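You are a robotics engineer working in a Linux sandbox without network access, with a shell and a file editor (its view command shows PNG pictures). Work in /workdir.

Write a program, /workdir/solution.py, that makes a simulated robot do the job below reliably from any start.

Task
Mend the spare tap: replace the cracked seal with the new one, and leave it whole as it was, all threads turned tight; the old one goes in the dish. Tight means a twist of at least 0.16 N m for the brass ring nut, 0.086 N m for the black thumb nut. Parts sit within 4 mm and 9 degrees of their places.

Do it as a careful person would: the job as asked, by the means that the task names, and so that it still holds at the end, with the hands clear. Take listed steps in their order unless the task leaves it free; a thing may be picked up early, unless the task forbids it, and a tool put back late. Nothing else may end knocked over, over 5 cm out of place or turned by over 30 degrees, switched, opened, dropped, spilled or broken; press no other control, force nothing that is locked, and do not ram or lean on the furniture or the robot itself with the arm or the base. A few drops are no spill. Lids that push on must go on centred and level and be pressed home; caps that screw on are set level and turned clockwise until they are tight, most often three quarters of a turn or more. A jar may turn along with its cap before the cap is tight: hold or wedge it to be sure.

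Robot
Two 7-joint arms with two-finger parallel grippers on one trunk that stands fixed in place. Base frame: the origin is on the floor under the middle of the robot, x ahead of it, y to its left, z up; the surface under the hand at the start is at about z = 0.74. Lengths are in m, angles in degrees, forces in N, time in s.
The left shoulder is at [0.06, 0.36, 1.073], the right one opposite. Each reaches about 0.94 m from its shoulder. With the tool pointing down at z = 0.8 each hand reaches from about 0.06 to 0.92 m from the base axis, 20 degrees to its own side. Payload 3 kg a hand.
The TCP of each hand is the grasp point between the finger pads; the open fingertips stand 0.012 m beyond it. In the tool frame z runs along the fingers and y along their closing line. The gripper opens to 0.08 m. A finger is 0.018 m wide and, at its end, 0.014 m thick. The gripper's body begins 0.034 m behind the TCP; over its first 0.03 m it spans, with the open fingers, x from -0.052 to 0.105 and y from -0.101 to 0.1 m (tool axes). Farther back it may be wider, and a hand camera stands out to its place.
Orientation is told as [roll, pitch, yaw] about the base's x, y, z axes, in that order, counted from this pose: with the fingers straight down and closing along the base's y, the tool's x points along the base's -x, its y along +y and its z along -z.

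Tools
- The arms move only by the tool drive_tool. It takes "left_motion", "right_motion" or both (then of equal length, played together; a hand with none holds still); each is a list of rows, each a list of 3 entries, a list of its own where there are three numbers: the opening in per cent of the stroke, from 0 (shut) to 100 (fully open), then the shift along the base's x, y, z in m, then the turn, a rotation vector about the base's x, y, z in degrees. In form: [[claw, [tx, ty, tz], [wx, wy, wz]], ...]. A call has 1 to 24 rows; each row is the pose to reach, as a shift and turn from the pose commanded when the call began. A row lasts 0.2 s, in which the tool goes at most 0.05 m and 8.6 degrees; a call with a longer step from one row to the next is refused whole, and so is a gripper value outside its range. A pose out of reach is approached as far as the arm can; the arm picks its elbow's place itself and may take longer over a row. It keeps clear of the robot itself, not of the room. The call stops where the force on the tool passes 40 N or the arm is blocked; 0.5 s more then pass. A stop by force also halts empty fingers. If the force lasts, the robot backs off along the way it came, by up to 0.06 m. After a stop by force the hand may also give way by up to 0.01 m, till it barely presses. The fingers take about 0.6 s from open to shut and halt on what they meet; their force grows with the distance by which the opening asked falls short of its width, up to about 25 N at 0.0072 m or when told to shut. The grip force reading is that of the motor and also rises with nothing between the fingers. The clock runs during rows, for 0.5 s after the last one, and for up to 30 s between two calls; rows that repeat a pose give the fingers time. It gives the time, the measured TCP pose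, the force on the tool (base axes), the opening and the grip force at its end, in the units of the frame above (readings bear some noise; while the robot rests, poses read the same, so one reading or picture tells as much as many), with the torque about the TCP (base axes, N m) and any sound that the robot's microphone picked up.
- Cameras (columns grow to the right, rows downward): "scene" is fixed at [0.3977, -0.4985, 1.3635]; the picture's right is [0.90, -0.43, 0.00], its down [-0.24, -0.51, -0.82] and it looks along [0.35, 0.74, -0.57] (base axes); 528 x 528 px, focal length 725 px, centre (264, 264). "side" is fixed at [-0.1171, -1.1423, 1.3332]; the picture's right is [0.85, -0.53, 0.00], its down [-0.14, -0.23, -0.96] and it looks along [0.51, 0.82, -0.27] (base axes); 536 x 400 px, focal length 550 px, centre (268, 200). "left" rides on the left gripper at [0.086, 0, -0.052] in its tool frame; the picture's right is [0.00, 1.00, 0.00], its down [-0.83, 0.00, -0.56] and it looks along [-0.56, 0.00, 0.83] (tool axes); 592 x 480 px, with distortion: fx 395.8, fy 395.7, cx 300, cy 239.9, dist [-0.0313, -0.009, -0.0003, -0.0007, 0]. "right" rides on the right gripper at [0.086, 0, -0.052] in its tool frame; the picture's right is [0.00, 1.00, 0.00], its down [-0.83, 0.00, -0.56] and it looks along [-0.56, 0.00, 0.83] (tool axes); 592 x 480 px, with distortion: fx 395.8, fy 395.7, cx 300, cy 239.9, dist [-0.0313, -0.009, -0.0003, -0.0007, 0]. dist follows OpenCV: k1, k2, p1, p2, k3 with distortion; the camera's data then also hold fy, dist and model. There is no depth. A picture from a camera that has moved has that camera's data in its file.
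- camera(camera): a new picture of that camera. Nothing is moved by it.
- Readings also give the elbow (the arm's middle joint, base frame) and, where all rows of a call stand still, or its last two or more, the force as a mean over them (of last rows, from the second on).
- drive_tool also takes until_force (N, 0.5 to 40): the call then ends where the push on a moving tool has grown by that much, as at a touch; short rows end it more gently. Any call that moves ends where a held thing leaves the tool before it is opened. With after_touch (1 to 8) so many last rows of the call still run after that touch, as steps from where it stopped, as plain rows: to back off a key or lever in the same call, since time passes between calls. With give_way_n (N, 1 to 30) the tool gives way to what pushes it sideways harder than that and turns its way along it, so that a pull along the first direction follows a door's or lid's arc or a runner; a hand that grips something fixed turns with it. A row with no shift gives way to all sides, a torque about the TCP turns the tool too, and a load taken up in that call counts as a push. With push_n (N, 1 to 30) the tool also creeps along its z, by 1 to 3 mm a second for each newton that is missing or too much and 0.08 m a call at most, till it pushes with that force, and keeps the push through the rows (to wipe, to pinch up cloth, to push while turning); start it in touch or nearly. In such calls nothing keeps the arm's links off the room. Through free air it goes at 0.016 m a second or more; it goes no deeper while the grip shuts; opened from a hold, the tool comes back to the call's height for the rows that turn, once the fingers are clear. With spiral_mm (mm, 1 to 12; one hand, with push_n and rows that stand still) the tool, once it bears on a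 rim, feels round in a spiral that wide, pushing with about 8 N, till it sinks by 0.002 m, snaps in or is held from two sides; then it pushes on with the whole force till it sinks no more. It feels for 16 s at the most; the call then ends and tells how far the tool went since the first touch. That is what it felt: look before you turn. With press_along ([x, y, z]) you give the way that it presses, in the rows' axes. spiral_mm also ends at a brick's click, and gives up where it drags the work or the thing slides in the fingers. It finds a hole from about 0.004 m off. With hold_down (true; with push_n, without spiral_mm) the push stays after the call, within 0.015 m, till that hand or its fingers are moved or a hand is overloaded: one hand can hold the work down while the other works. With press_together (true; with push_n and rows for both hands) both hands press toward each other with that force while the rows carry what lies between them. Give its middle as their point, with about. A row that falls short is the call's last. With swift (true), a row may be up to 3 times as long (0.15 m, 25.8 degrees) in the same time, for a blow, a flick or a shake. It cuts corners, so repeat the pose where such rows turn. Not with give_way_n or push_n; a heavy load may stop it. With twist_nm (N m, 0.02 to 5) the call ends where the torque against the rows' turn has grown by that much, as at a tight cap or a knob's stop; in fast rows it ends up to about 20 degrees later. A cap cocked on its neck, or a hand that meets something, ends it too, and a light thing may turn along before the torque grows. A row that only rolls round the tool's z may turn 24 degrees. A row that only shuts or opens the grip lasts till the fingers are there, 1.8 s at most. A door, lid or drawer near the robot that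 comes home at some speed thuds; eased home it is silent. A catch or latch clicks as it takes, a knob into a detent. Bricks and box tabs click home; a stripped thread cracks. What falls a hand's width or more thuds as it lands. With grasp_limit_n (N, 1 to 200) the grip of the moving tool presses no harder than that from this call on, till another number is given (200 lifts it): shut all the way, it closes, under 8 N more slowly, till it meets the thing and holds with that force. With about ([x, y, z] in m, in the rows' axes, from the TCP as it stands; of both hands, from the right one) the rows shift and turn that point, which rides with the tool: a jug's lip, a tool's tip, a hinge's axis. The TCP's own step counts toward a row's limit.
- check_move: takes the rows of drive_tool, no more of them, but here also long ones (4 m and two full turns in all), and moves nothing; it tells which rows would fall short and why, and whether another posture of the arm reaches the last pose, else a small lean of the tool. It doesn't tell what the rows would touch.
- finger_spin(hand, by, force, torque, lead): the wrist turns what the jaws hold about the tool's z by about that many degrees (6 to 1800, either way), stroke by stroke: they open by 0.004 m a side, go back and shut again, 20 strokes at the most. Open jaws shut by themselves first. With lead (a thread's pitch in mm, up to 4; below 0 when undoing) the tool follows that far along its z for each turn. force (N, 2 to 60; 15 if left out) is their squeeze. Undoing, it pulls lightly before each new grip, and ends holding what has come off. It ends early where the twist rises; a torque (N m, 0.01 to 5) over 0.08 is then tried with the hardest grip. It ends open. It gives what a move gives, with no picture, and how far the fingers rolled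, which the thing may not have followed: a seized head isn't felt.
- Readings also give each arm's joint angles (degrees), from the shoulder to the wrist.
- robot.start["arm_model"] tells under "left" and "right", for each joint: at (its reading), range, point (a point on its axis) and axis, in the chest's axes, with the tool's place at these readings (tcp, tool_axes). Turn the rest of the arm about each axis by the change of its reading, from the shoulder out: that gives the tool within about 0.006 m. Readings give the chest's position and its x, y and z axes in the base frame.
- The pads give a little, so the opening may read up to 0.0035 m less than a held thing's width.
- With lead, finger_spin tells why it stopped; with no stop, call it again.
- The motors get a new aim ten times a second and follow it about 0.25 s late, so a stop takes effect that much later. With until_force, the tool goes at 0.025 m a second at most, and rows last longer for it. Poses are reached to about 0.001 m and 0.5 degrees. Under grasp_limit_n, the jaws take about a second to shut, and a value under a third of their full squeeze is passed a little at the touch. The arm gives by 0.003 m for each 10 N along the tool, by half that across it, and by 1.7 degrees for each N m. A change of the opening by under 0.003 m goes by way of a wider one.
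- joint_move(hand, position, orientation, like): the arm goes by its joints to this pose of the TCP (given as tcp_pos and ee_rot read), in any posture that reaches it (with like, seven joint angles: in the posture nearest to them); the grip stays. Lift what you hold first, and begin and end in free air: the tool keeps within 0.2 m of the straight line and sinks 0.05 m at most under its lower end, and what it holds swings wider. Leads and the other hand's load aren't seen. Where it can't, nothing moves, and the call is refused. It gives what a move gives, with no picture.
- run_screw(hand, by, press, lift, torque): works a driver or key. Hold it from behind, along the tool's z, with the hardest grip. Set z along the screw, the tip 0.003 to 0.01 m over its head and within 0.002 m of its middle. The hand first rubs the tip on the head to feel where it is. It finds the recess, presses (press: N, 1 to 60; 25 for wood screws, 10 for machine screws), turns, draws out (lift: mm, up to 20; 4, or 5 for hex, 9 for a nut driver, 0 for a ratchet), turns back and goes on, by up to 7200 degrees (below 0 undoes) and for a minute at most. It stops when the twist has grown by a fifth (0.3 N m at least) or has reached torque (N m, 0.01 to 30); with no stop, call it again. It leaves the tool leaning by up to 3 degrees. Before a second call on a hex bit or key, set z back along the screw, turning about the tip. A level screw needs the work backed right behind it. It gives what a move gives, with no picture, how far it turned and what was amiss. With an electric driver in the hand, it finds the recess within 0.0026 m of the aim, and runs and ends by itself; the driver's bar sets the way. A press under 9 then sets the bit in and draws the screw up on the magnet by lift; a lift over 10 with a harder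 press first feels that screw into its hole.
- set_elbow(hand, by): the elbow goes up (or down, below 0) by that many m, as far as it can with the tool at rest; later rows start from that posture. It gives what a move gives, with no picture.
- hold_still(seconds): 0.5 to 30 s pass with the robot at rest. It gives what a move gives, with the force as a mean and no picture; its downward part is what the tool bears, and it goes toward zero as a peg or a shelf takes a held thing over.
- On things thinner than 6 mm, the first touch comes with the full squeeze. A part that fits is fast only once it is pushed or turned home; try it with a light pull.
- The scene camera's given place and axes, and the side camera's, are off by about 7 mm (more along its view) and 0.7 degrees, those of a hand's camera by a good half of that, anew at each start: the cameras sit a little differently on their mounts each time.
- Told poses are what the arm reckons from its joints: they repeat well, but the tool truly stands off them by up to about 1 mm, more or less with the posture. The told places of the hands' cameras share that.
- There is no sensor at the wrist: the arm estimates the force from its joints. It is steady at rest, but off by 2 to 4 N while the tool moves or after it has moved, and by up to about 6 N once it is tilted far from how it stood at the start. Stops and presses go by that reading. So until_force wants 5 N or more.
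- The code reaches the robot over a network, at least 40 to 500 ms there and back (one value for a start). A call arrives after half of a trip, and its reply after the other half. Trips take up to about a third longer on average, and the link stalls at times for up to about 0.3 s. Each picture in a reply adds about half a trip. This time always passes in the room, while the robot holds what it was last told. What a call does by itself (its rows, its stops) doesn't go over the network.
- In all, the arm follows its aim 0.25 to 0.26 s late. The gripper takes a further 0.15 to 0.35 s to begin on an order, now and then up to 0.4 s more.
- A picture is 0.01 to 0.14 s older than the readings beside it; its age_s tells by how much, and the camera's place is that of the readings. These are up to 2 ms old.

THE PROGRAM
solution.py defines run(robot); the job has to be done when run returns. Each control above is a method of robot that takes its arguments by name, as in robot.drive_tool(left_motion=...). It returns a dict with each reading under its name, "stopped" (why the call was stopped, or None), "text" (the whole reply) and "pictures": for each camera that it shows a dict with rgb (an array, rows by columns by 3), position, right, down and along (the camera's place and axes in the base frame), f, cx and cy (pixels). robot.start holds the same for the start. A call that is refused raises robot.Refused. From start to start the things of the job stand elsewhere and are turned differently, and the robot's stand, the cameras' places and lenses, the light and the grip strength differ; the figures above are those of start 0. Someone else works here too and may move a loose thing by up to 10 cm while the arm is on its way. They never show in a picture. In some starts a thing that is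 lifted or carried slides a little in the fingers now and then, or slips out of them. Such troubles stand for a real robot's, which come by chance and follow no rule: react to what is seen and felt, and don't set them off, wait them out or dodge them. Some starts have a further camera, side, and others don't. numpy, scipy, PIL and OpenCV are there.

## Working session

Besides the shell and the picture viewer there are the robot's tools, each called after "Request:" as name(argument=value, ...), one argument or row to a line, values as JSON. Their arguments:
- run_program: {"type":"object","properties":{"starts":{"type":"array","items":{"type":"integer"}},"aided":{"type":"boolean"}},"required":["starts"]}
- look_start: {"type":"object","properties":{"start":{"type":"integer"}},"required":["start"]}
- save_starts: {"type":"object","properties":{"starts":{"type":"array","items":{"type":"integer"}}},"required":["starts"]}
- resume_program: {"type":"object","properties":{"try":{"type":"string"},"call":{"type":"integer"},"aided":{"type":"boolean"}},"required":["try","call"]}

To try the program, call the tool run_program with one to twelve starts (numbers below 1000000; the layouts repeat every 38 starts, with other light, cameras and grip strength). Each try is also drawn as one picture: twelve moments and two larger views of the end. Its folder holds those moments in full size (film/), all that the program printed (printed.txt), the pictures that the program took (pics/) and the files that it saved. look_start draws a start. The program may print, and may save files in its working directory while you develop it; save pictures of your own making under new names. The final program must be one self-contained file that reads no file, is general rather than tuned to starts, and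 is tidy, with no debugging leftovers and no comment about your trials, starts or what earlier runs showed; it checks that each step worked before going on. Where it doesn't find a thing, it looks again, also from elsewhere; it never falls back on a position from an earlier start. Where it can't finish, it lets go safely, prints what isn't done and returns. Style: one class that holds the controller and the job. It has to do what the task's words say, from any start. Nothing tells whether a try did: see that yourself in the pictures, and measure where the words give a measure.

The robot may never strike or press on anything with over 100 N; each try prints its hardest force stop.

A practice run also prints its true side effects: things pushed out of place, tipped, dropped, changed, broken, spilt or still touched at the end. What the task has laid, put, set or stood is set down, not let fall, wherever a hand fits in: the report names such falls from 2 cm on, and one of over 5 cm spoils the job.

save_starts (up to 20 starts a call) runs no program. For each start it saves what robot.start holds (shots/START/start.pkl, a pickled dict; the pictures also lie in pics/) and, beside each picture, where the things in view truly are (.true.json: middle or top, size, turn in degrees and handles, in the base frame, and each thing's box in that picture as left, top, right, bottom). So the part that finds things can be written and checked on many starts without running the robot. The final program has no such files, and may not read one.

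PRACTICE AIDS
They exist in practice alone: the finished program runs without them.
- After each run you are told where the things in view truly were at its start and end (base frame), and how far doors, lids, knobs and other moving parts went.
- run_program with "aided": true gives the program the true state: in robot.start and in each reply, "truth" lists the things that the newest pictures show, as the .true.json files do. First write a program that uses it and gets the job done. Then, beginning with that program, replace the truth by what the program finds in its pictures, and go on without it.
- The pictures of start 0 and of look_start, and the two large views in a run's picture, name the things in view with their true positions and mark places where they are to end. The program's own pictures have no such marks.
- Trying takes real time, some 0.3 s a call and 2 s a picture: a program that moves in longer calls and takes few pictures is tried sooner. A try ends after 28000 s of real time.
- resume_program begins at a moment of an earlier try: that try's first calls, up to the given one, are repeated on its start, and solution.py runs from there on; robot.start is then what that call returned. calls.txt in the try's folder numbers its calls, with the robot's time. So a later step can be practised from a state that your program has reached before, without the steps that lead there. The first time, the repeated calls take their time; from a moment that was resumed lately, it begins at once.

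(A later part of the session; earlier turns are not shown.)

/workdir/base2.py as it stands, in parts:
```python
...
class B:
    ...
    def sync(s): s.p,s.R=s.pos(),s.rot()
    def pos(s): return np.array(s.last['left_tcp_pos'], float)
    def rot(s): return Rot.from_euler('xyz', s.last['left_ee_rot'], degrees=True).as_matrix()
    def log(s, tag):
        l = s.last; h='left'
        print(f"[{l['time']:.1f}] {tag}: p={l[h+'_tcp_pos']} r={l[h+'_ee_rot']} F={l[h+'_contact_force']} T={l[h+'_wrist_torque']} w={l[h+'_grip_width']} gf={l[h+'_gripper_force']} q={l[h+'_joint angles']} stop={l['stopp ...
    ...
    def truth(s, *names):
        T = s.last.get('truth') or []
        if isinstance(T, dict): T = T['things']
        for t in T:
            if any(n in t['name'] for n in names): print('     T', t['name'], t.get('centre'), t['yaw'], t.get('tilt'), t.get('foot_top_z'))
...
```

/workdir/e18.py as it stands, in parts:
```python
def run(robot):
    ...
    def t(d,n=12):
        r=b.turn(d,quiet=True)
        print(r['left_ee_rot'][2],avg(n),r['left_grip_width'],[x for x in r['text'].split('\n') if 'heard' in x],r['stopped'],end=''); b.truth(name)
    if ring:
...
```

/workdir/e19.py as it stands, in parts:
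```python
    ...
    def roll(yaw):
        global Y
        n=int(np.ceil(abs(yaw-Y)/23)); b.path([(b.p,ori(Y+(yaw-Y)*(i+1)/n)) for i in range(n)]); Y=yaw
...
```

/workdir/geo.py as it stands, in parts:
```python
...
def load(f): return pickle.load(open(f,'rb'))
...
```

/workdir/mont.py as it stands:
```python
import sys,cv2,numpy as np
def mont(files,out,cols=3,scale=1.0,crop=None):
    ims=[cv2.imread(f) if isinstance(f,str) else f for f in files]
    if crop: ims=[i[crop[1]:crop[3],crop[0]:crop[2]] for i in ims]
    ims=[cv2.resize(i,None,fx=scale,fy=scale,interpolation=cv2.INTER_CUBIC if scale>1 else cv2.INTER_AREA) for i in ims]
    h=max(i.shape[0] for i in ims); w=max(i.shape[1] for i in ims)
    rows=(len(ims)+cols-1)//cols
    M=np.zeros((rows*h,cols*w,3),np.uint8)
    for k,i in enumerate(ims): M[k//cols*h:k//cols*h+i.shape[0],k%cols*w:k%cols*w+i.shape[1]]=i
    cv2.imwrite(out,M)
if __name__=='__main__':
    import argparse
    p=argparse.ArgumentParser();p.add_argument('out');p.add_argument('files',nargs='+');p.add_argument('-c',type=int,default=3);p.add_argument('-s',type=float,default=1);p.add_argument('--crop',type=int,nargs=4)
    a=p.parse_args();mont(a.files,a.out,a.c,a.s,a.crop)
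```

View /workdir/v/a.png

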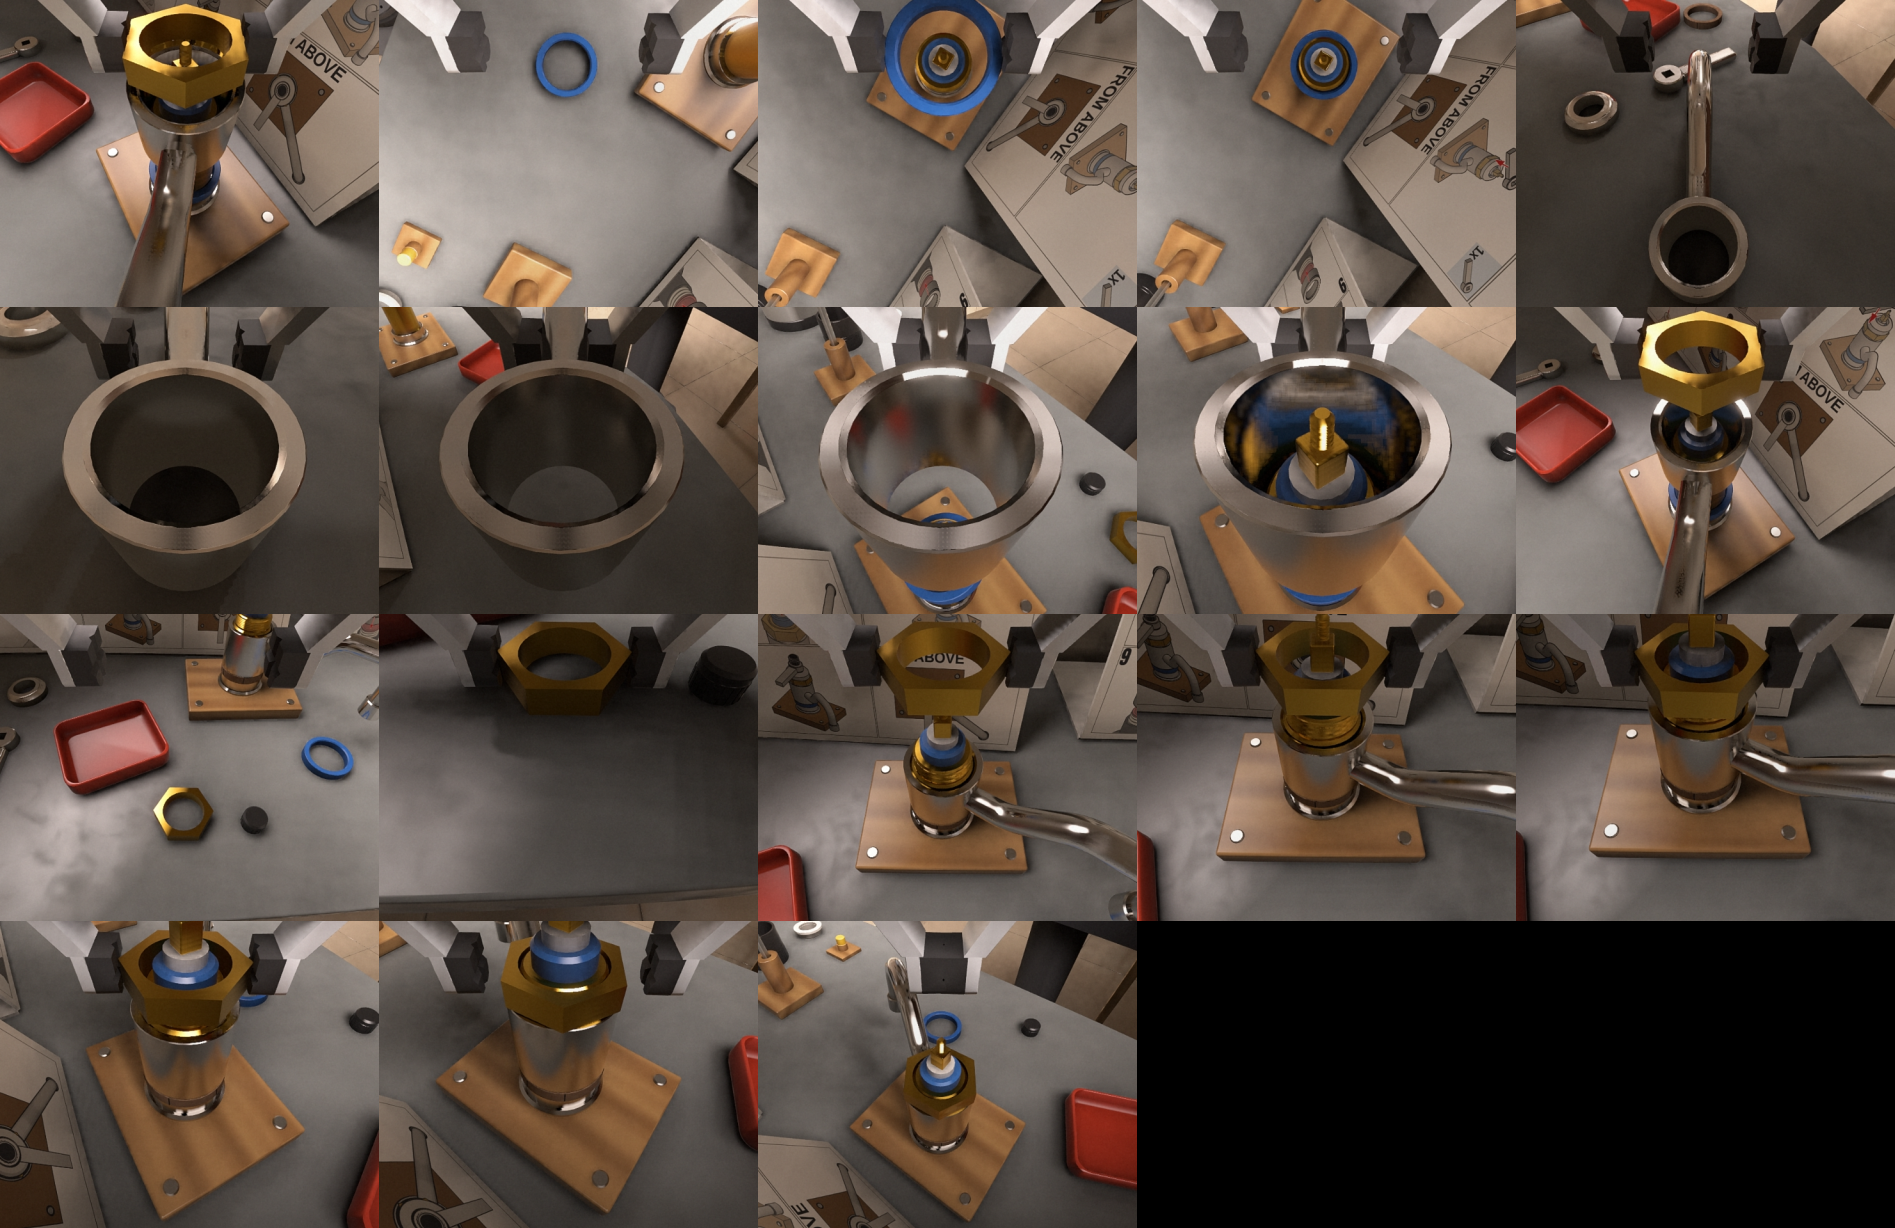

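View /workdir/v/b.png

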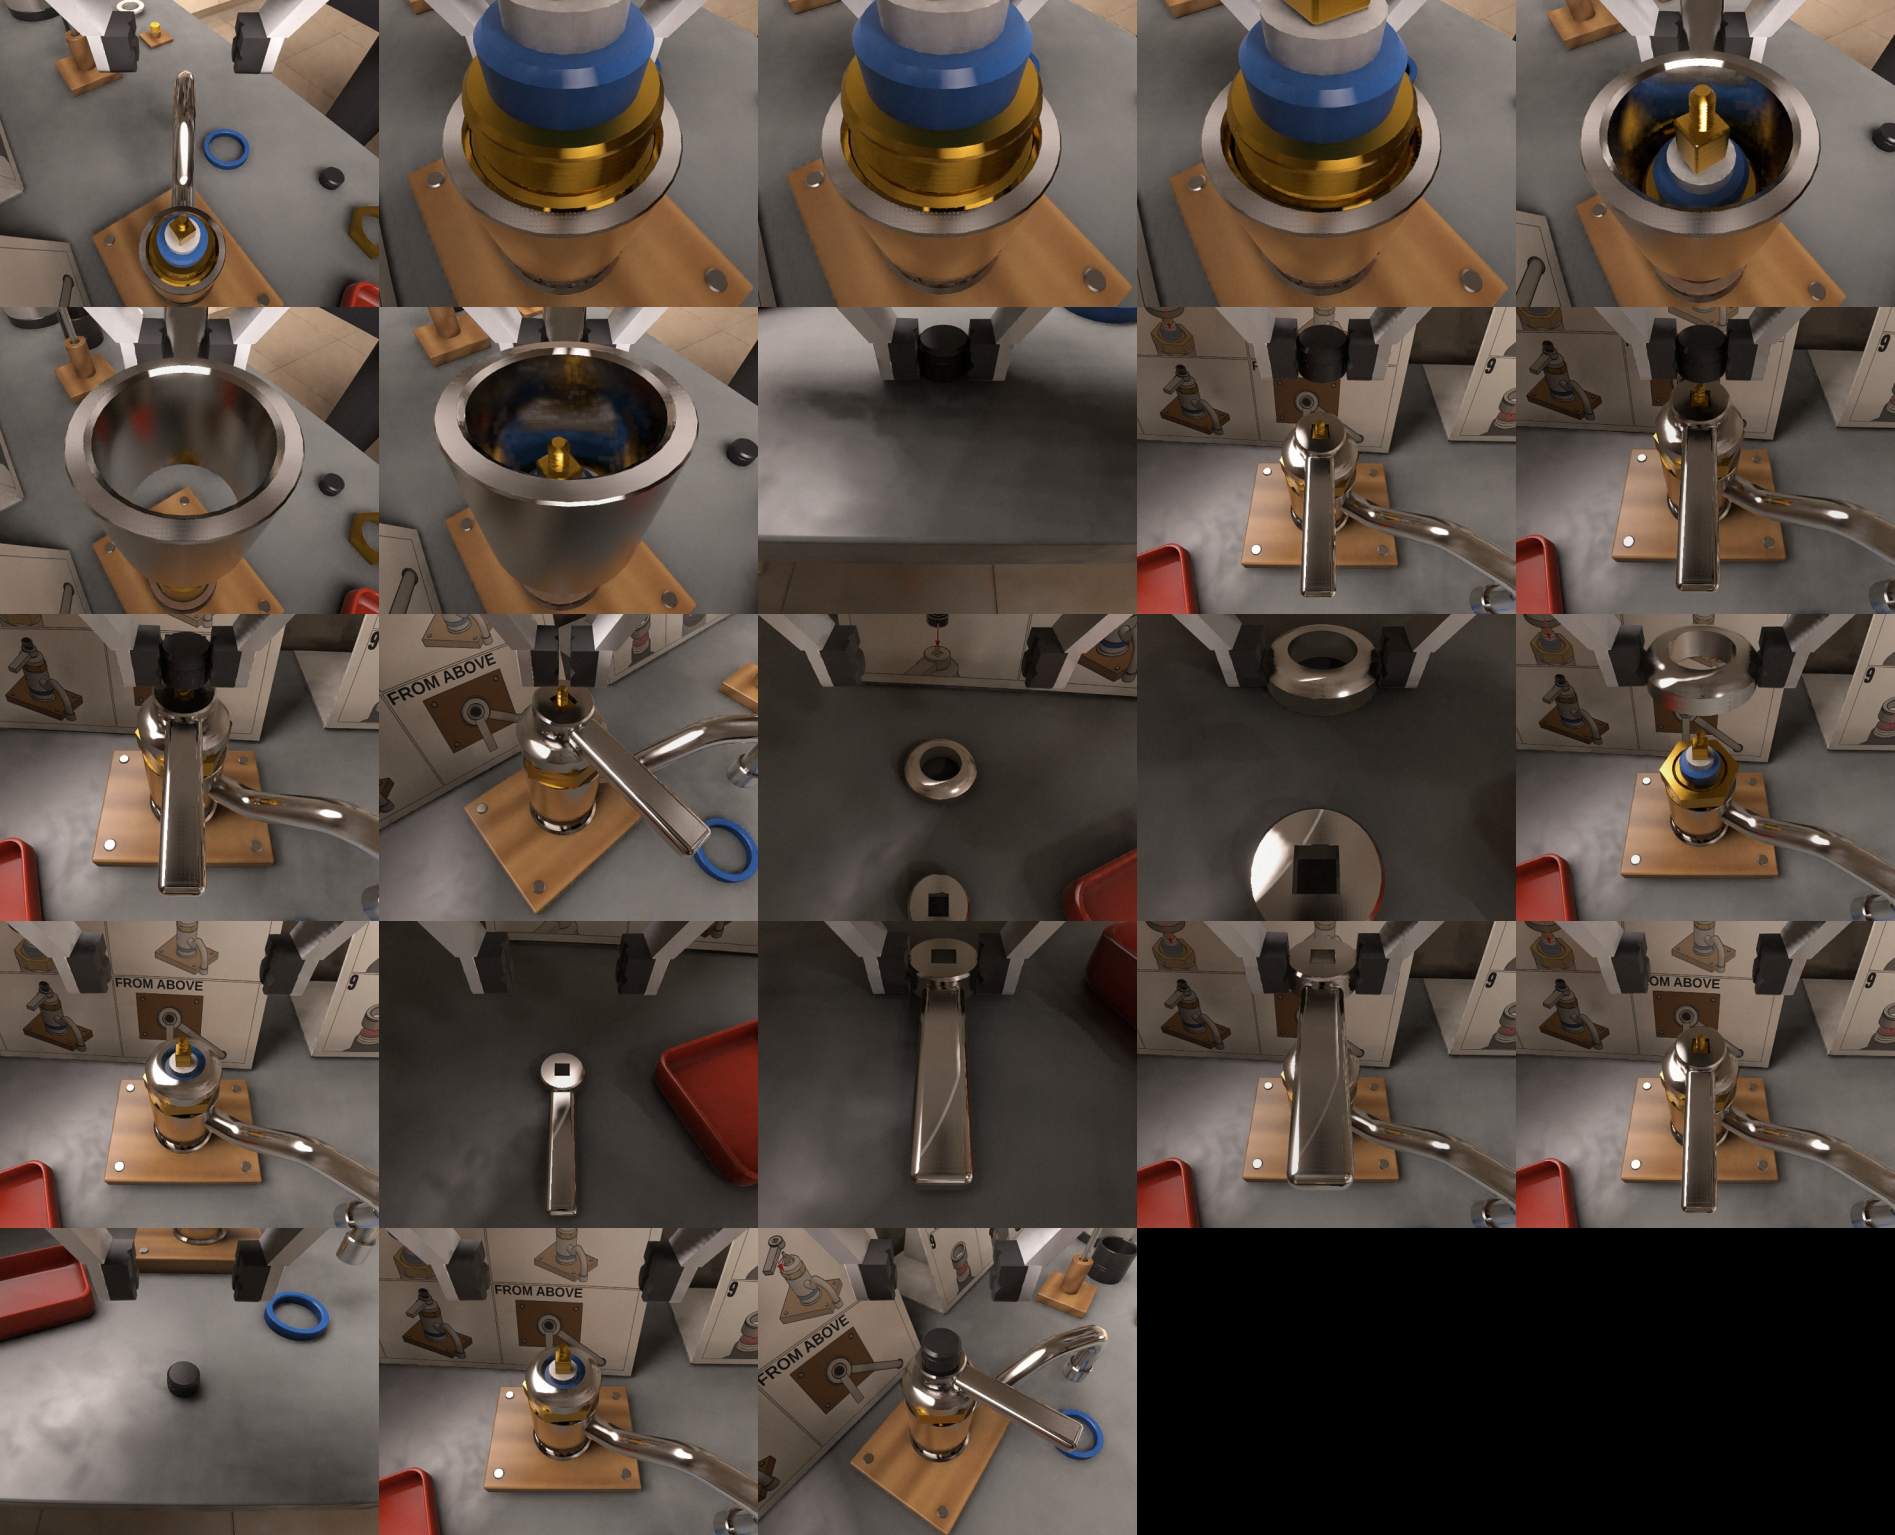

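```bash
mkdir -p /workdir/src && cd /workdir && cat > src/a_geom.py <<'EOF'
"""Mends the spare tap: takes it apart, swaps the seal and builds it up again.

The left hand does the work and finds everything with its own camera, by fitting edge models of
the parts to the pictures. A pose is a 4 x 4 matrix in the base frame. Hand poses have z up the
wrist and the camera on the -x side, so that the identity is "fingers straight down".
"""
from types import SimpleNamespace

import cv2
import numpy as np
from scipy.spatial import cKDTree
from scipy.spatial.transform import Rotation

MM = 0.001
UP = np.array([0.0, 0.0, 1.0])


# ---------------------------------------------------------------- poses

def pose(position=(0, 0, 0), yaw=0.0, lean=0.0):
    matrix = np.eye(4)
    matrix[:3, :3] = Rotation.from_euler("yz", [lean, yaw], degrees=True).as_matrix()
    matrix[:3, 3] = position
    return matrix


def nudged(matrix, step):
    """The pose shifted by step[:3] (m) and turned about its origin by step[3:] (rad)."""
    result = matrix.copy()
    result[:3, 3] += step[:3]
    result[:3, :3] = cv2.Rodrigues(np.asarray(step[3:], float))[0] @ matrix[:3, :3]
    return result


def placed(matrix, points):
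    return np.asarray(points, float) @ matrix[:3, :3].T + matrix[:3, 3]


def yaw_of(matrix):
    return np.degrees(np.arctan2(-matrix[0, 1], matrix[1, 1]))


def tilt_of(matrix):
    return np.degrees(np.arccos(np.clip(matrix[2, 2], -1, 1)))


def heading(degrees):
    angle = np.radians(degrees)
    return np.stack([np.cos(angle), np.sin(angle), np.zeros_like(angle)], -1)


def wrapped(degrees, period=360.0):
    return (degrees + period / 2) % period - period / 2


def unit(vectors):
    return vectors / (np.linalg.norm(vectors, axis=-1, keepdims=True) + 1e-12)


# ---------------------------------------------------------------- edge models
# A model has one row per edge point: place, tangent, the normals of the two faces that meet
# there, and whether the edge is sharp (else it shows only as an outline). Sizes are in mm.

def circle(radius, height, x=0.0, y=0.0, count=48):
    return radius * heading(np.arange(count) * 360.0 / count) + [x, y, height]


def polygon(corners, height, spacing=2.5):
    corners = np.array([(x, y, height) for x, y in corners], float)
    sides = zip(corners, np.roll(corners, -1, 0))
    return np.vstack([np.linspace(a, b, max(1, round(np.linalg.norm(b - a) / spacing)), endpoint=False)
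                      for a, b in sides])


def rectangle(length, width, height, x=0.0, corner=0.0, spacing=2.5):
    turns = np.linspace(0, 90, 4) if corner else [0]
    corners = [(x + sx * (length / 2 - corner), sy * (width / 2 - corner)) + corner * heading(start + turn)[:2]
               for start, sx, sy in ((0, 1, 1), (90, -1, 1), (180, -1, -1), (270, 1, -1)) for turn in turns]
    return polygon(corners, height, spacing)


def loft(*loops, rims=True):
    """Edges of the surface through anticlockwise loops, given up the outside and in over the top."""
    loops = np.array(loops) * MM
    along = np.roll(loops, -1, 1) - loops
    middle = loops + along / 2
    faces = unit(np.cross(along[:-1] + along[1:], np.diff(middle, axis=0)))
    top, sharp = np.tile(UP, (loops.shape[1], 1)), np.ones((loops.shape[1], 1))
    beside = [faces[0] if len(faces) else top, *faces, top]
    rows = [np.hstack([middle[k], unit(along[k]), beside[k], beside[k + 1], sharp])
            for k in range(len(loops) if rims else 0)]
    for lower, upper, face in zip(loops, loops[1:], faces):
        before = np.roll(face, 1, 0)
        crease = np.sum(face * before, 1, keepdims=True) < 0.75
        count = int(np.linalg.norm(upper[0] - lower[0]) / (2.5 * MM))
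        rows += [np.hstack([lower + (upper - lower) * (k + 0.5) / count, unit(upper - lower), face, before, crease])
                 for k in range(count)]
    return np.vstack(rows)


def lathe(*profile):
    return loft(*[circle(radius, height) for radius, height in profile])


def pipe(radius, *course):
    """Outline of a pipe whose middle runs through these (x, z) points."""
    rows = []
    for a, b in zip(course, course[1:]):
        a, b = np.array([a[0], 0.0, a[1]]), np.array([b[0], 0.0, b[1]])
        section = circle(radius, 0, count=32) @ np.array([np.cross([0, 1, 0], unit(b - a)), [0, 1, 0], unit(b - a)])
        rows.append(loft(a + section, b + section, rims=False))
    return np.vstack(rows)


def visible(model, where, eye):
    """Places and tangents of the model's edges that face an eye."""
    sight = (eye - where[:3, 3]) @ where[:3, :3] - model[:, :3]
    first, second = (np.sum(sight * model[:, k:k + 3], 1) > 0 for k in (6, 9))
    shown = model[np.where(model[:, 12] > 0, first | second, first ^ second)]
    return shown[:, :3], shown[:, 3:6]


# ---------------------------------------------------------------- pictures

def make_view(picture):
    """A picture with its camera and the gradients of its brightness and colour."""
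    told = np.eye(4)
    told[:3, :3] = Rotation.from_matrix(np.array([picture[k] for k in ("right", "down", "along")]).T).as_matrix()
    told[:3, 3] = picture["position"]
    logs = np.log(cv2.GaussianBlur(picture["rgb"].astype(np.float32), (0, 0), 0.8) + 16)
    colour = logs @ np.float32([[0.33, 0.5, 0.25], [0.34, 0, -0.5], [0.33, -0.5, 0.25]])
    slopes = np.dstack([cv2.Scharr(colour, -1, 1, 0), cv2.Scharr(colour, -1, 0, 1)]) / 32
    grain = float(np.percentile(np.linalg.norm(slopes, axis=2), 25))
    return SimpleNamespace(told=told, camera=told, colour=colour, slopes=slopes, faint=max(0.008, 2.5 * grain),
                           focal=np.array([picture["f"], picture.get("fy", picture["f"])]),
                           centre=np.array([picture["cx"], picture["cy"]]),
                           lens=picture.get("dist", np.zeros(5)), clear=np.ones(colour.shape[:2], np.float32))


def project(view, points, camera=None):
    camera = view.camera if camera is None else camera
    local = (points - camera[:3, 3]) @ camera[:3, :3]
    x, y = np.moveaxis(np.clip(local[..., :2] / np.maximum(local[..., 2:], 1e-6), -1.2, 1.2), -1, 0)
    k1, k2, p1, p2, k3 = view.lens
    r = x * x + y * y
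    gain = 1 + r * (k1 + r * (k2 + r * k3))
    bent = [x * gain + 2 * p1 * x * y + p2 * (r + 2 * x * x), y * gain + p1 * (r + 2 * y * y) + 2 * p2 * x * y]
    return np.stack(bent, -1) * view.focal + view.centre


def sample(image, pixels):
    pixels = np.asarray(pixels, np.float32)
    if image.ndim == 3 and image.shape[2] > 4:
        return np.concatenate([sample(np.ascontiguousarray(half), pixels) for half in np.dsplit(image, 2)], -1)
    if pixels.ndim == 2:
        return sample(image, pixels[None])[0]
    return cv2.remap(image, pixels[..., 0], pixels[..., 1], cv2.INTER_LINEAR)


def crossings(view, pixels, normals, reach):
    """Strength and offset of the picture's edges that cross each normal within reach pixels."""
    offsets = np.arange(-reach - 1, reach + 2, dtype=float)
    line = pixels[:, None] + offsets[:, None] * normals[:, None]
    slopes = sample(view.slopes, line)
    nx, ny = normals[:, :1, None], normals[:, 1:, None]
    across = np.linalg.norm(slopes[..., :3] * nx + slopes[..., 3:] * ny, axis=2)
    along = np.linalg.norm(slopes[..., 3:] * nx - slopes[..., :3] * ny, axis=2)
    before, here, after = across[:, :-2], across[:, 1:-1], across[:, 2:]
    peak = (here > before) & (here >= after)
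    strength = peak * here ** 2 / (here ** 2 + view.faint ** 2 + 9 * along[:, 1:-1] ** 2)
    shift = np.clip(0.5 * (after - before) / np.maximum(2 * here - before - after, 1e-9), -0.5, 0.5)
    return strength * sample(view.clear, line[:, 1:-1]), offsets[1:-1] + shift


def align(views, model, state, spread, search=True):
    """Fit a model to the views' edges; gives the unknowns and the share of edges that are met.

    state(unknowns) gives the model's pose and each view's camera. The unknowns start at zero and
    are expected within their spread.
    """
    spread, found = np.asarray(spread, float), np.zeros(len(spread))
    random = np.random.default_rng(0)
    for stage, blur in enumerate((2.0, 1.5, 1.0, 0.8)):
        states = [state(found + step) for step in np.vstack([0 * spread, np.diag(spread * 0.01)])]
        lines = []
        for k, view in enumerate(views):
            where, camera = states[0][0], states[0][1][k]
            points, tangents = visible(model, where, camera[:3, 3])
            pixels = project(view, placed(where, points), camera)
            inside = sample(view.clear, pixels) > 0.99
            if inside.sum() >= 8:
                points, tangents, pixels = points[inside], tangents[inside], pixels[inside]
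                ahead = project(view, placed(where, points + tangents * 1e-4), camera)
                normals = unit(ahead - pixels) @ [[0, 1], [-1, 0]]
                moves = [np.sum((project(view, placed(w, points), c[k]) - pixels) * normals, 1) for w, c in states[1:]]
                lines.append((view, pixels, normals, np.array(moves).T * 100))
        if not lines:
            return found, 0.0
        jacobian = np.vstack([line[3] for line in lines])
        wide = search and stage < 2
        scale = (1.0, 0.3)[stage] if wide else 0.0
        reach = int(np.clip(2.2 * scale * np.percentile(np.linalg.norm(jacobian, axis=1), 90), 5, 45))
        strength, offset = (np.vstack(part) for part in zip(*[crossings(*line[:3], reach) for line in lines]))
        prior = found / spread
        guesses = np.zeros((1, len(spread)))
        if wide:
            guesses = best_guesses(strength, jacobian, prior, scale, blur, random)
        step, share, _ = max((settle(strength, offset, jacobian, prior, guess, blur) for guess in guesses),
                             key=lambda result: result[2])
        found = found + step * spread
    return found, share


def best_guesses(strength, jacobian, prior, scale, blur, random):
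    """A few promising steps, from random trials that close in on the best ones."""
    reach = strength.shape[1] // 2
    offsets = np.arange(-reach, reach + 1)
    table = np.max(strength[:, None, :] * np.exp(-0.5 * ((offsets[:, None] - offsets) / blur) ** 2), axis=2)
    rows = np.arange(len(table))
    whiten = np.linalg.cholesky(np.linalg.inv(jacobian.T @ jacobian / len(table) / (2 * blur) ** 2
                                              + np.eye(len(prior)) / (0.5 * scale) ** 2))

    def worth(steps):
        columns = np.clip(np.rint(steps @ jacobian.T).astype(int) + reach, 0, 2 * reach)
        return table[rows, columns].mean(1) - 0.004 * np.sum((steps + prior) ** 2, 1)

    steps = random.normal(size=(1500, len(prior))) * scale * random.uniform(0.2, 1.0, (1500, 1))
    steps = steps[np.argsort(-worth(steps))[:24]]
    for size in (1.0, 0.7, 0.5):
        trials = steps[:, None] + random.normal(size=(len(steps), 24, len(prior))) @ whiten.T * size
        trials[:, 0] = steps
        steps = trials[np.arange(len(steps)), worth(trials.reshape(-1, len(prior))).reshape(len(steps), -1).argmax(1)]
    return steps[np.argsort(-worth(steps))[:5]]


def settle(strength, offset, jacobian, prior, step, blur):
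    """Robust least squares from a step to the nearest edges."""
    for _ in range(8):
        pull = strength * np.exp(-0.5 * ((offset - (jacobian @ step)[:, None]) / blur) ** 2)
        weight = pull.max(1)
        target = np.sum(pull ** 2 * offset, 1) / (np.sum(pull ** 2, 1) + 1e-12)
        weighted = jacobian.T * weight / (2 * blur) ** 2
        step = np.linalg.solve(weighted @ jacobian + np.eye(len(step)), weighted @ target - prior)
    return step, weight.mean(), weight.mean() - 0.004 * np.sum((step + prior) ** 2)


def fit(views, model, guess, spread, search=True):
    """The model's pose near a guess; spread is in mm and degrees for the six freedoms."""
    spread = np.r_[np.array(spread[:3]) * MM, np.radians(spread[3:])]
    free = np.eye(6)[:, spread > 0]
    cameras = [view.camera for view in views]
    found, share = align(views, model, lambda x: (nudged(guess, free @ x), cameras), spread[spread > 0], search)
    return nudged(guess, free @ found), share


def scan(view, model, centre, radius, yaws, count):
    """Likely poses of a model that stands upright within radius of centre, best first."""
    cell = 1.25 * MM
    points, tangents = visible(model, pose(centre), view.camera[:3, 3])
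    level = model[(np.abs(model[:, 5]) < 0.1) & (model[:, 12] > 0) & (np.maximum(model[:, 8], model[:, 11]) > 0.9)]
    height = np.median(level[:, 2])
    level = level[np.abs(level[:, 2] - height) < 2 * MM]
    half = int(np.abs(level[:, :2]).max() * 1.42 / cell) + 2
    steps = np.arange(-half - int(radius / cell), half + int(radius / cell) + 1) * cell
    grid = np.stack([*np.meshgrid(steps, steps, indexing="ij"), np.full((len(steps),) * 2, height)], -1) + centre
    pixels = project(view, grid)
    flat = sample(cv2.GaussianBlur(view.colour, (0, 0), 0.7), pixels)
    gx, gy = cv2.Scharr(flat, -1, 0, 1) / 32, cv2.Scharr(flat, -1, 1, 0) / 32
    gain = cv2.erode(sample(view.clear, pixels), np.ones((5, 5))) / (np.sum(gx * gx + gy * gy, 2) + 4 * view.faint ** 2)
    field = [np.sum(gy * gy - gx * gx, 2) * gain, np.sum(-2 * gx * gy, 2) * gain]
    best, best_yaw = np.full(gain.shape, -1.0), np.zeros(gain.shape)
    for yaw in yaws:
        cells = tuple(np.rint(placed(pose(yaw=yaw), level[:, :3])[:, :2] / cell).astype(int).T + half)
        doubled = 2 * (np.arctan2(level[:, 4], level[:, 3]) + np.radians(yaw))
        score = 0
        for channel, weights in zip(field, (np.cos(doubled), np.sin(doubled))):
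            kernel = np.zeros((2 * half + 1,) * 2, np.float32)
            np.add.at(kernel, cells, weights / len(level))
            score = score + cv2.filter2D(channel, -1, kernel, borderType=cv2.BORDER_CONSTANT)
        best_yaw[score > best] = yaw
        best = np.maximum(best, score)
    best[np.linalg.norm(grid[..., :2] - centre[:2], axis=2) > radius] = -1
    peaks = np.argwhere((best == cv2.dilate(best, np.ones((7, 7)))) & (best > 0.15))
    peaks = peaks[np.argsort(-best[tuple(peaks.T)])[:count]]
    return [pose(grid[i, j] - height * UP, best_yaw[i, j]) for i, j in peaks]
EOF
cat > vt.py <<'EOF'
import sys,pickle,time
exec(open('/workdir/src/a_geom.py').read())
from mont import mont
np.set_printoptions(precision=2,suppress=True,linewidth=170)
def ld(f,corr=None):
    d=pickle.load(open(f,'rb')); v=make_view(d['pic']); v.rgb=d['pic']['rgb']; v.d=d
    s=d['state']; H=np.eye(4); H[:3,:3]=Rotation.from_euler('xyz',s['left_ee_rot'],degrees=True).as_matrix(); H[:3,3]=s['left_tcp_pos']; v.hand=H
    if corr is not None: v.camera=v.told@nudged(np.eye(4),corr)
    T=d.get('truth') or []; T=T['things'] if isinstance(T,dict) else T
    v.truth={t['name']:t for t in T}
    return v
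def draw(v,items,s=2,crop=True,pad=20,text=''):
    im=cv2.resize(v.rgb[...,::-1],None,fx=s,fy=s,interpolation=cv2.INTER_CUBIC)
    im=np.clip(255*(im/255.)**0.7,0,255).astype(np.uint8); allp=[]
    for m,W in items:
        p,_=visible(m,W,v.camera[:3,3]); uv=(project(v,placed(W,p))+0.5)*s-0.5; allp.append(uv)
        for u in uv: cv2.circle(im,(int(u[0]*16),int(u[1]*16)),12,(0,255,0),-1,cv2.LINE_AA,4)
    if crop:
        a=np.vstack(allp); lo=np.maximum(a.min(0)-pad*s,0).astype(int); hi=(a.max(0)+pad*s).astype(int); im=im[lo[1]:hi[1],lo[0]:hi[0]]
    im=cv2.rotate(im,cv2.ROTATE_180)
    if text: cv2.putText(im,text,(3,14),0,0.5,(0,255,255),1)
    return im
def sheet(ims,out,cols,W=None):
    W=W or 1800//cols
    ims=[cv2.resize(i,None,fx=min(W/i.shape[1],W/i.shape[0]),fy=min(W/i.shape[1],W/i.shape[0]),interpolation=cv2.INTER_AREA) for i in ims]
    rows=[]
    for k in range(0,len(ims),cols):
        h=max(i.shape[0] for i in ims[k:k+cols]); r=np.zeros((h,W*cols,3),np.uint8)
        for j,i in enumerate(ims[k:k+cols]): r[:i.shape[0],j*W:j*W+min(W,i.shape[1])]=i[:,:W]
        rows.append(r)
    cv2.imwrite(out,np.vstack(rows))
EOF
cat > t3.py <<'EOF'
from vt import *
PLATE=np.vstack([loft(rectangle(100,130,0,spacing=4),rectangle(100,130,16,spacing=4))]+[loft(circle(3.3,17,x,y,16)) for x in (-38,38) for y in (-53,53)])
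ims=[]
for s in (0,4,9,11,12,20,23,24,31,36):
    v=ld(f'runs/023_start{s}/1_left.pkl'); t=time.time()
    c=scan(v,PLATE,np.array([0.75,0.2,0.74]),0.25,np.arange(-90,90,3),6); t1=time.time()
    r=[fit([v],PLATE,g,(2,2,4,0,0,2)) for g in c]
    print(s,round(v.faint,3),round(t1-t,2),round(time.time()-t1,2),[(np.round(W[:3,3]*1e3).tolist(),round(yaw_of(W)),round(q,2)) for W,q in r[:3]])
    W,q=max(r,key=lambda a:a[1]); ims.append(draw(v,[(PLATE,W)],s=4))
sheet(ims,'v/a.png',4)
EOF
python3 t3.py
```

```text
0 0.008 1.8 0.3 [([800.0, 120.0, 736.0], 0, np.float64(0.57)), ([775.0, 249.0, 737.0], 2, np.float64(0.28)), ([804.0, 261.0, 740.0], -89, np.float64(0.34))]
4 0.008 1.79 0.33 [([793.0, 164.0, 737.0], 0, np.float64(0.5)), ([798.0, 294.0, 737.0], 0, np.float64(0.4)), ([788.0, 294.0, 747.0], 1, np.float64(0.39))]
9 0.013 1.77 0.33 [([792.0, 121.0, 737.0], 0, np.float64(0.55)), ([747.0, 257.0, 734.0], -11, np.float64(0.21)), ([734.0, 274.0, 737.0], 78, np.float64(0.29))]
11 0.01 1.72 0.32 [([799.0, 115.0, 737.0], 0, np.float64(0.54)), ([669.0, 118.0, 742.0], 73, np.float64(0.24)), ([674.0, 116.0, 742.0], 72, np.float64(0.27))]
12 0.008 1.76 0.35 [([799.0, 217.0, 737.0], 0, np.float64(0.56)), ([690.0, 355.0, 735.0], 18, np.float64(0.19)), ([679.0, 383.0, 737.0], 19, np.float64(0.2))]
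20 0.008 1.76 0.32 [([798.0, 168.0, 737.0], 0, np.float64(0.58)), ([797.0, 385.0, 741.0], -16, np.float64(0.27)), ([813.0, 366.0, 740.0], 84, np.float64(0.19))]
23 0.016 1.81 0.35 [([795.0, 117.0, 735.0], 0, np.float64(0.55)), ([798.0, 275.0, 737.0], -90, np.float64(0.26)), ([782.0, 249.0, 739.0], 0, np.float64(0.31))]
24 0.009 1.8 0.35 [([798.0, 111.0, 738.0], 0, np.float64(0.55)), ([663.0, 156.0, 739.0], 62, np.float64(0.35)), ([813.0, 126.0, 738.0], -90, np.float64(0.42))]
31 0.009 1.51 0.22 [([796.0, 116.0, 742.0], 0, np.float64(0.48)), ([642.0, 15.0, 738.0], 16, np.float64(0.23)), ([803.0, 136.0, 748.0], -90, np.float64(0.32))]
36 0.022 1.39 0.21 [([847.0, 221.0, 742.0], 0, np.float64(0.43)), ([828.0, 221.0, 741.0], 0, np.float64(0.32)), ([732.0, 295.0, 737.0], -83, np.float64(0.28))]
```

View /workdir/v/a.png

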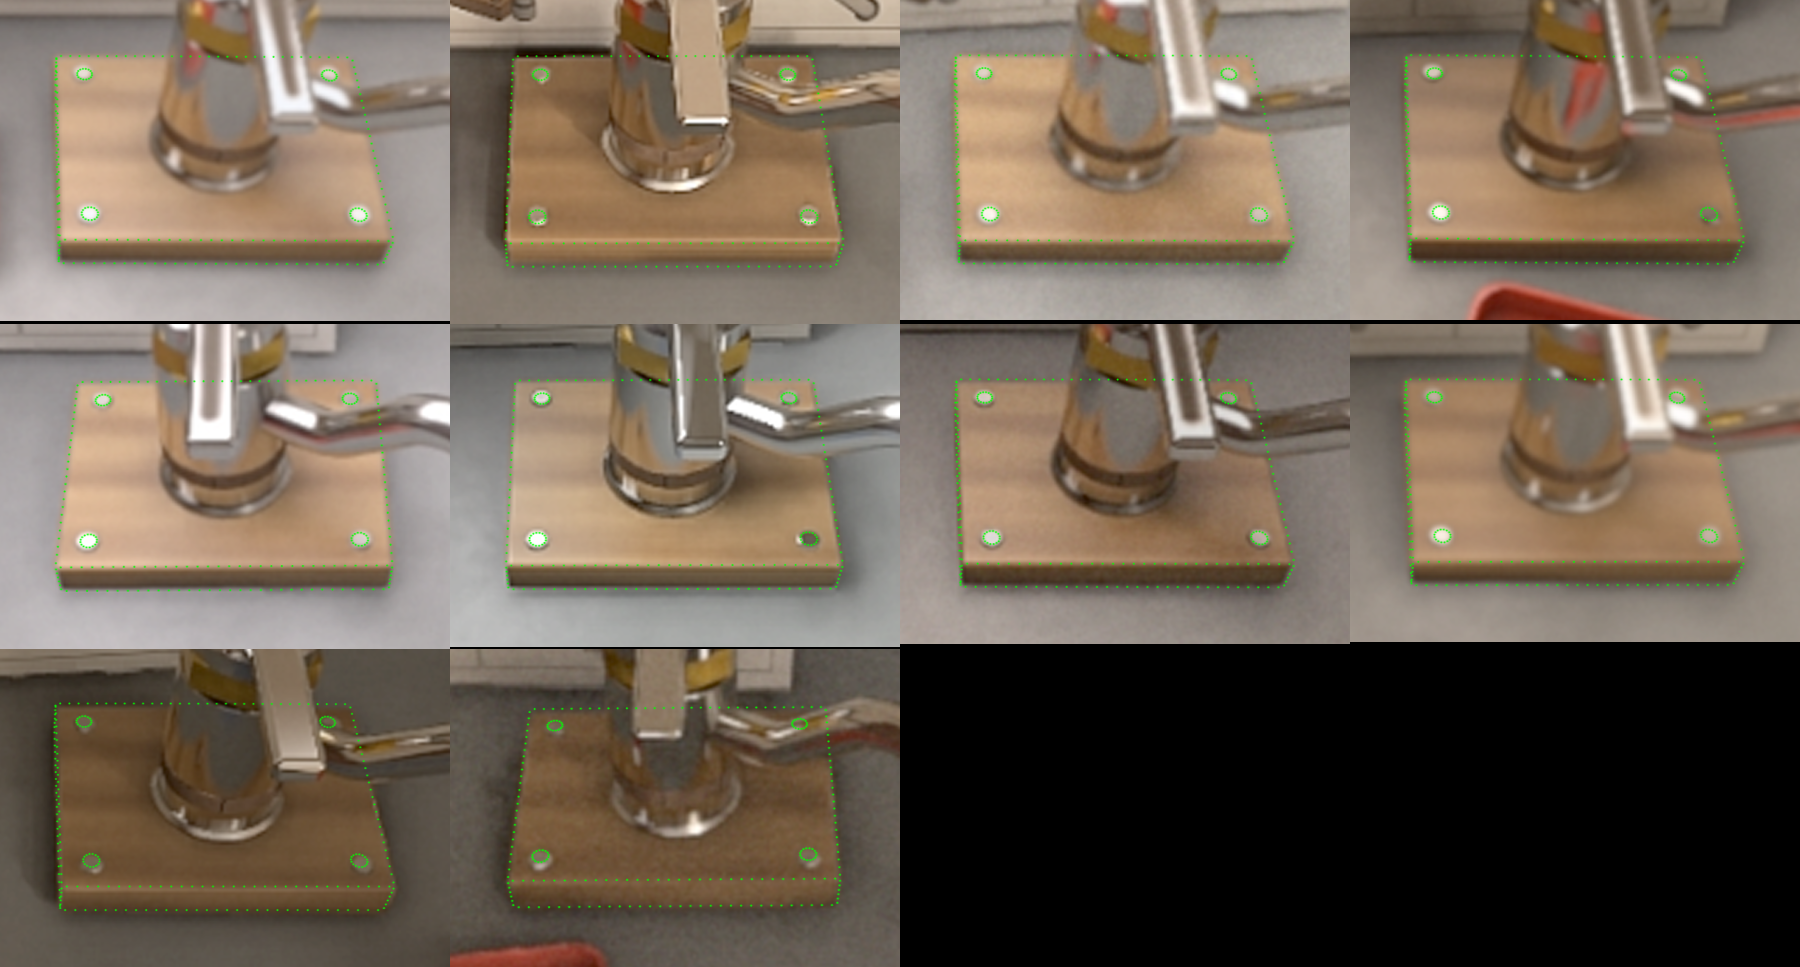

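```bash
cd /workdir && cat > t4.py <<'EOF'
from vt import *
PLATE=np.vstack([loft(rectangle(100,130,0,spacing=4),rectangle(100,130,16,spacing=4))]+[loft(circle(3.6,17,x,y,16)) for x in (-38,38) for y in (-53,53)])
def calib(views,model,W0):
    sp=np.r_[np.array([3,3,3])*MM,np.radians([.5,.5,.5]),np.array([4,4,0.3])*MM,np.radians(1)]
    def state(x):
        M=nudged(np.eye(4),x[:6]); return nudged(W0,np.r_[x[6:9],0,0,x[9]]),[v.told@M for v in views]
    x,q=align(views,model,state,sp)
    W,c=state(x)
    for v,k in zip(views,c): v.camera=k
    return W,x,q
if __name__=='__main__':
  ims=[]
  for s in (0,4,9,11,12,20,23,24,31,36):
    vs=[ld(f'runs/023_start{s}/{k}_left.pkl') for k in (4,5,7,8,9,10)]; t=time.time()
    A=np.array(vs[0].truth['black thumb nut']['centre']); A[2]=0.74
    W,x,q=calib(vs,PLATE,pose(A+[0.003,-0.003,0]))
    print(s,round(time.time()-t,1),x[:3]*1e3,np.degrees(x[3:6]),(W[:3,3]-A)*1e3,round(yaw_of(W),2),round(q,2))
    if s in (0,4,31): ims+=[draw(v,[(PLATE,W)],s=3) for v in (vs[1],vs[3])]
  sheet(ims,'v/a.png',2,900)
EOF
python3 t4.py
```

```text
0 0.3 [-0.55 -0.11 -4.76] [-0.02 -0.59 -0.24] [-0.17  1.02 -0.04] 0.02 0.48
4 0.3 [ 1.94  0.56 -5.39] [-0.3   0.04  0.25] [-0.3   1.36 -0.05] -0.05 0.52
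9 0.3 [-4.38  2.42  2.18] [-0.24 -0.11 -0.04] [-0.98  0.82  0.  ] 0.04 0.5
11 0.3 [0.79 1.   0.41] [ 0.05 -0.22 -0.1 ] [ 2.21  0.83 -0.  ] -0.03 0.45
12 0.3 [-1.63 -1.39 -4.14] [ 0.   -0.04  0.7 ] [-1.3  -0.56 -0.03] -0.29 0.54
20 0.3 [-2.62  1.42 -5.43] [ 0.37 -0.22  0.42] [-1.48 -1.05 -0.05] -0.35 0.47
23 0.3 [-0.46  1.65 -4.5 ] [-0.26 -0.3   0.54] [ 0.13  1.12 -0.05] -0.61 0.47
24 0.2 [ 1.39 -1.86  0.35] [-0.16  0.12  0.06] [ 0.75 -0.08  0.02] 0.07 0.47
31 0.2 [-2.17 -0.47  5.75] [ 0.03 -0.03  0.01] [ 0.16 -0.81  0.05] -0.14 0.53
36 0.3 [-5.39 -0.31  0.81] [-0.09  0.06  0.09] [1.31 0.14 0.01] 0.14 0.47
```

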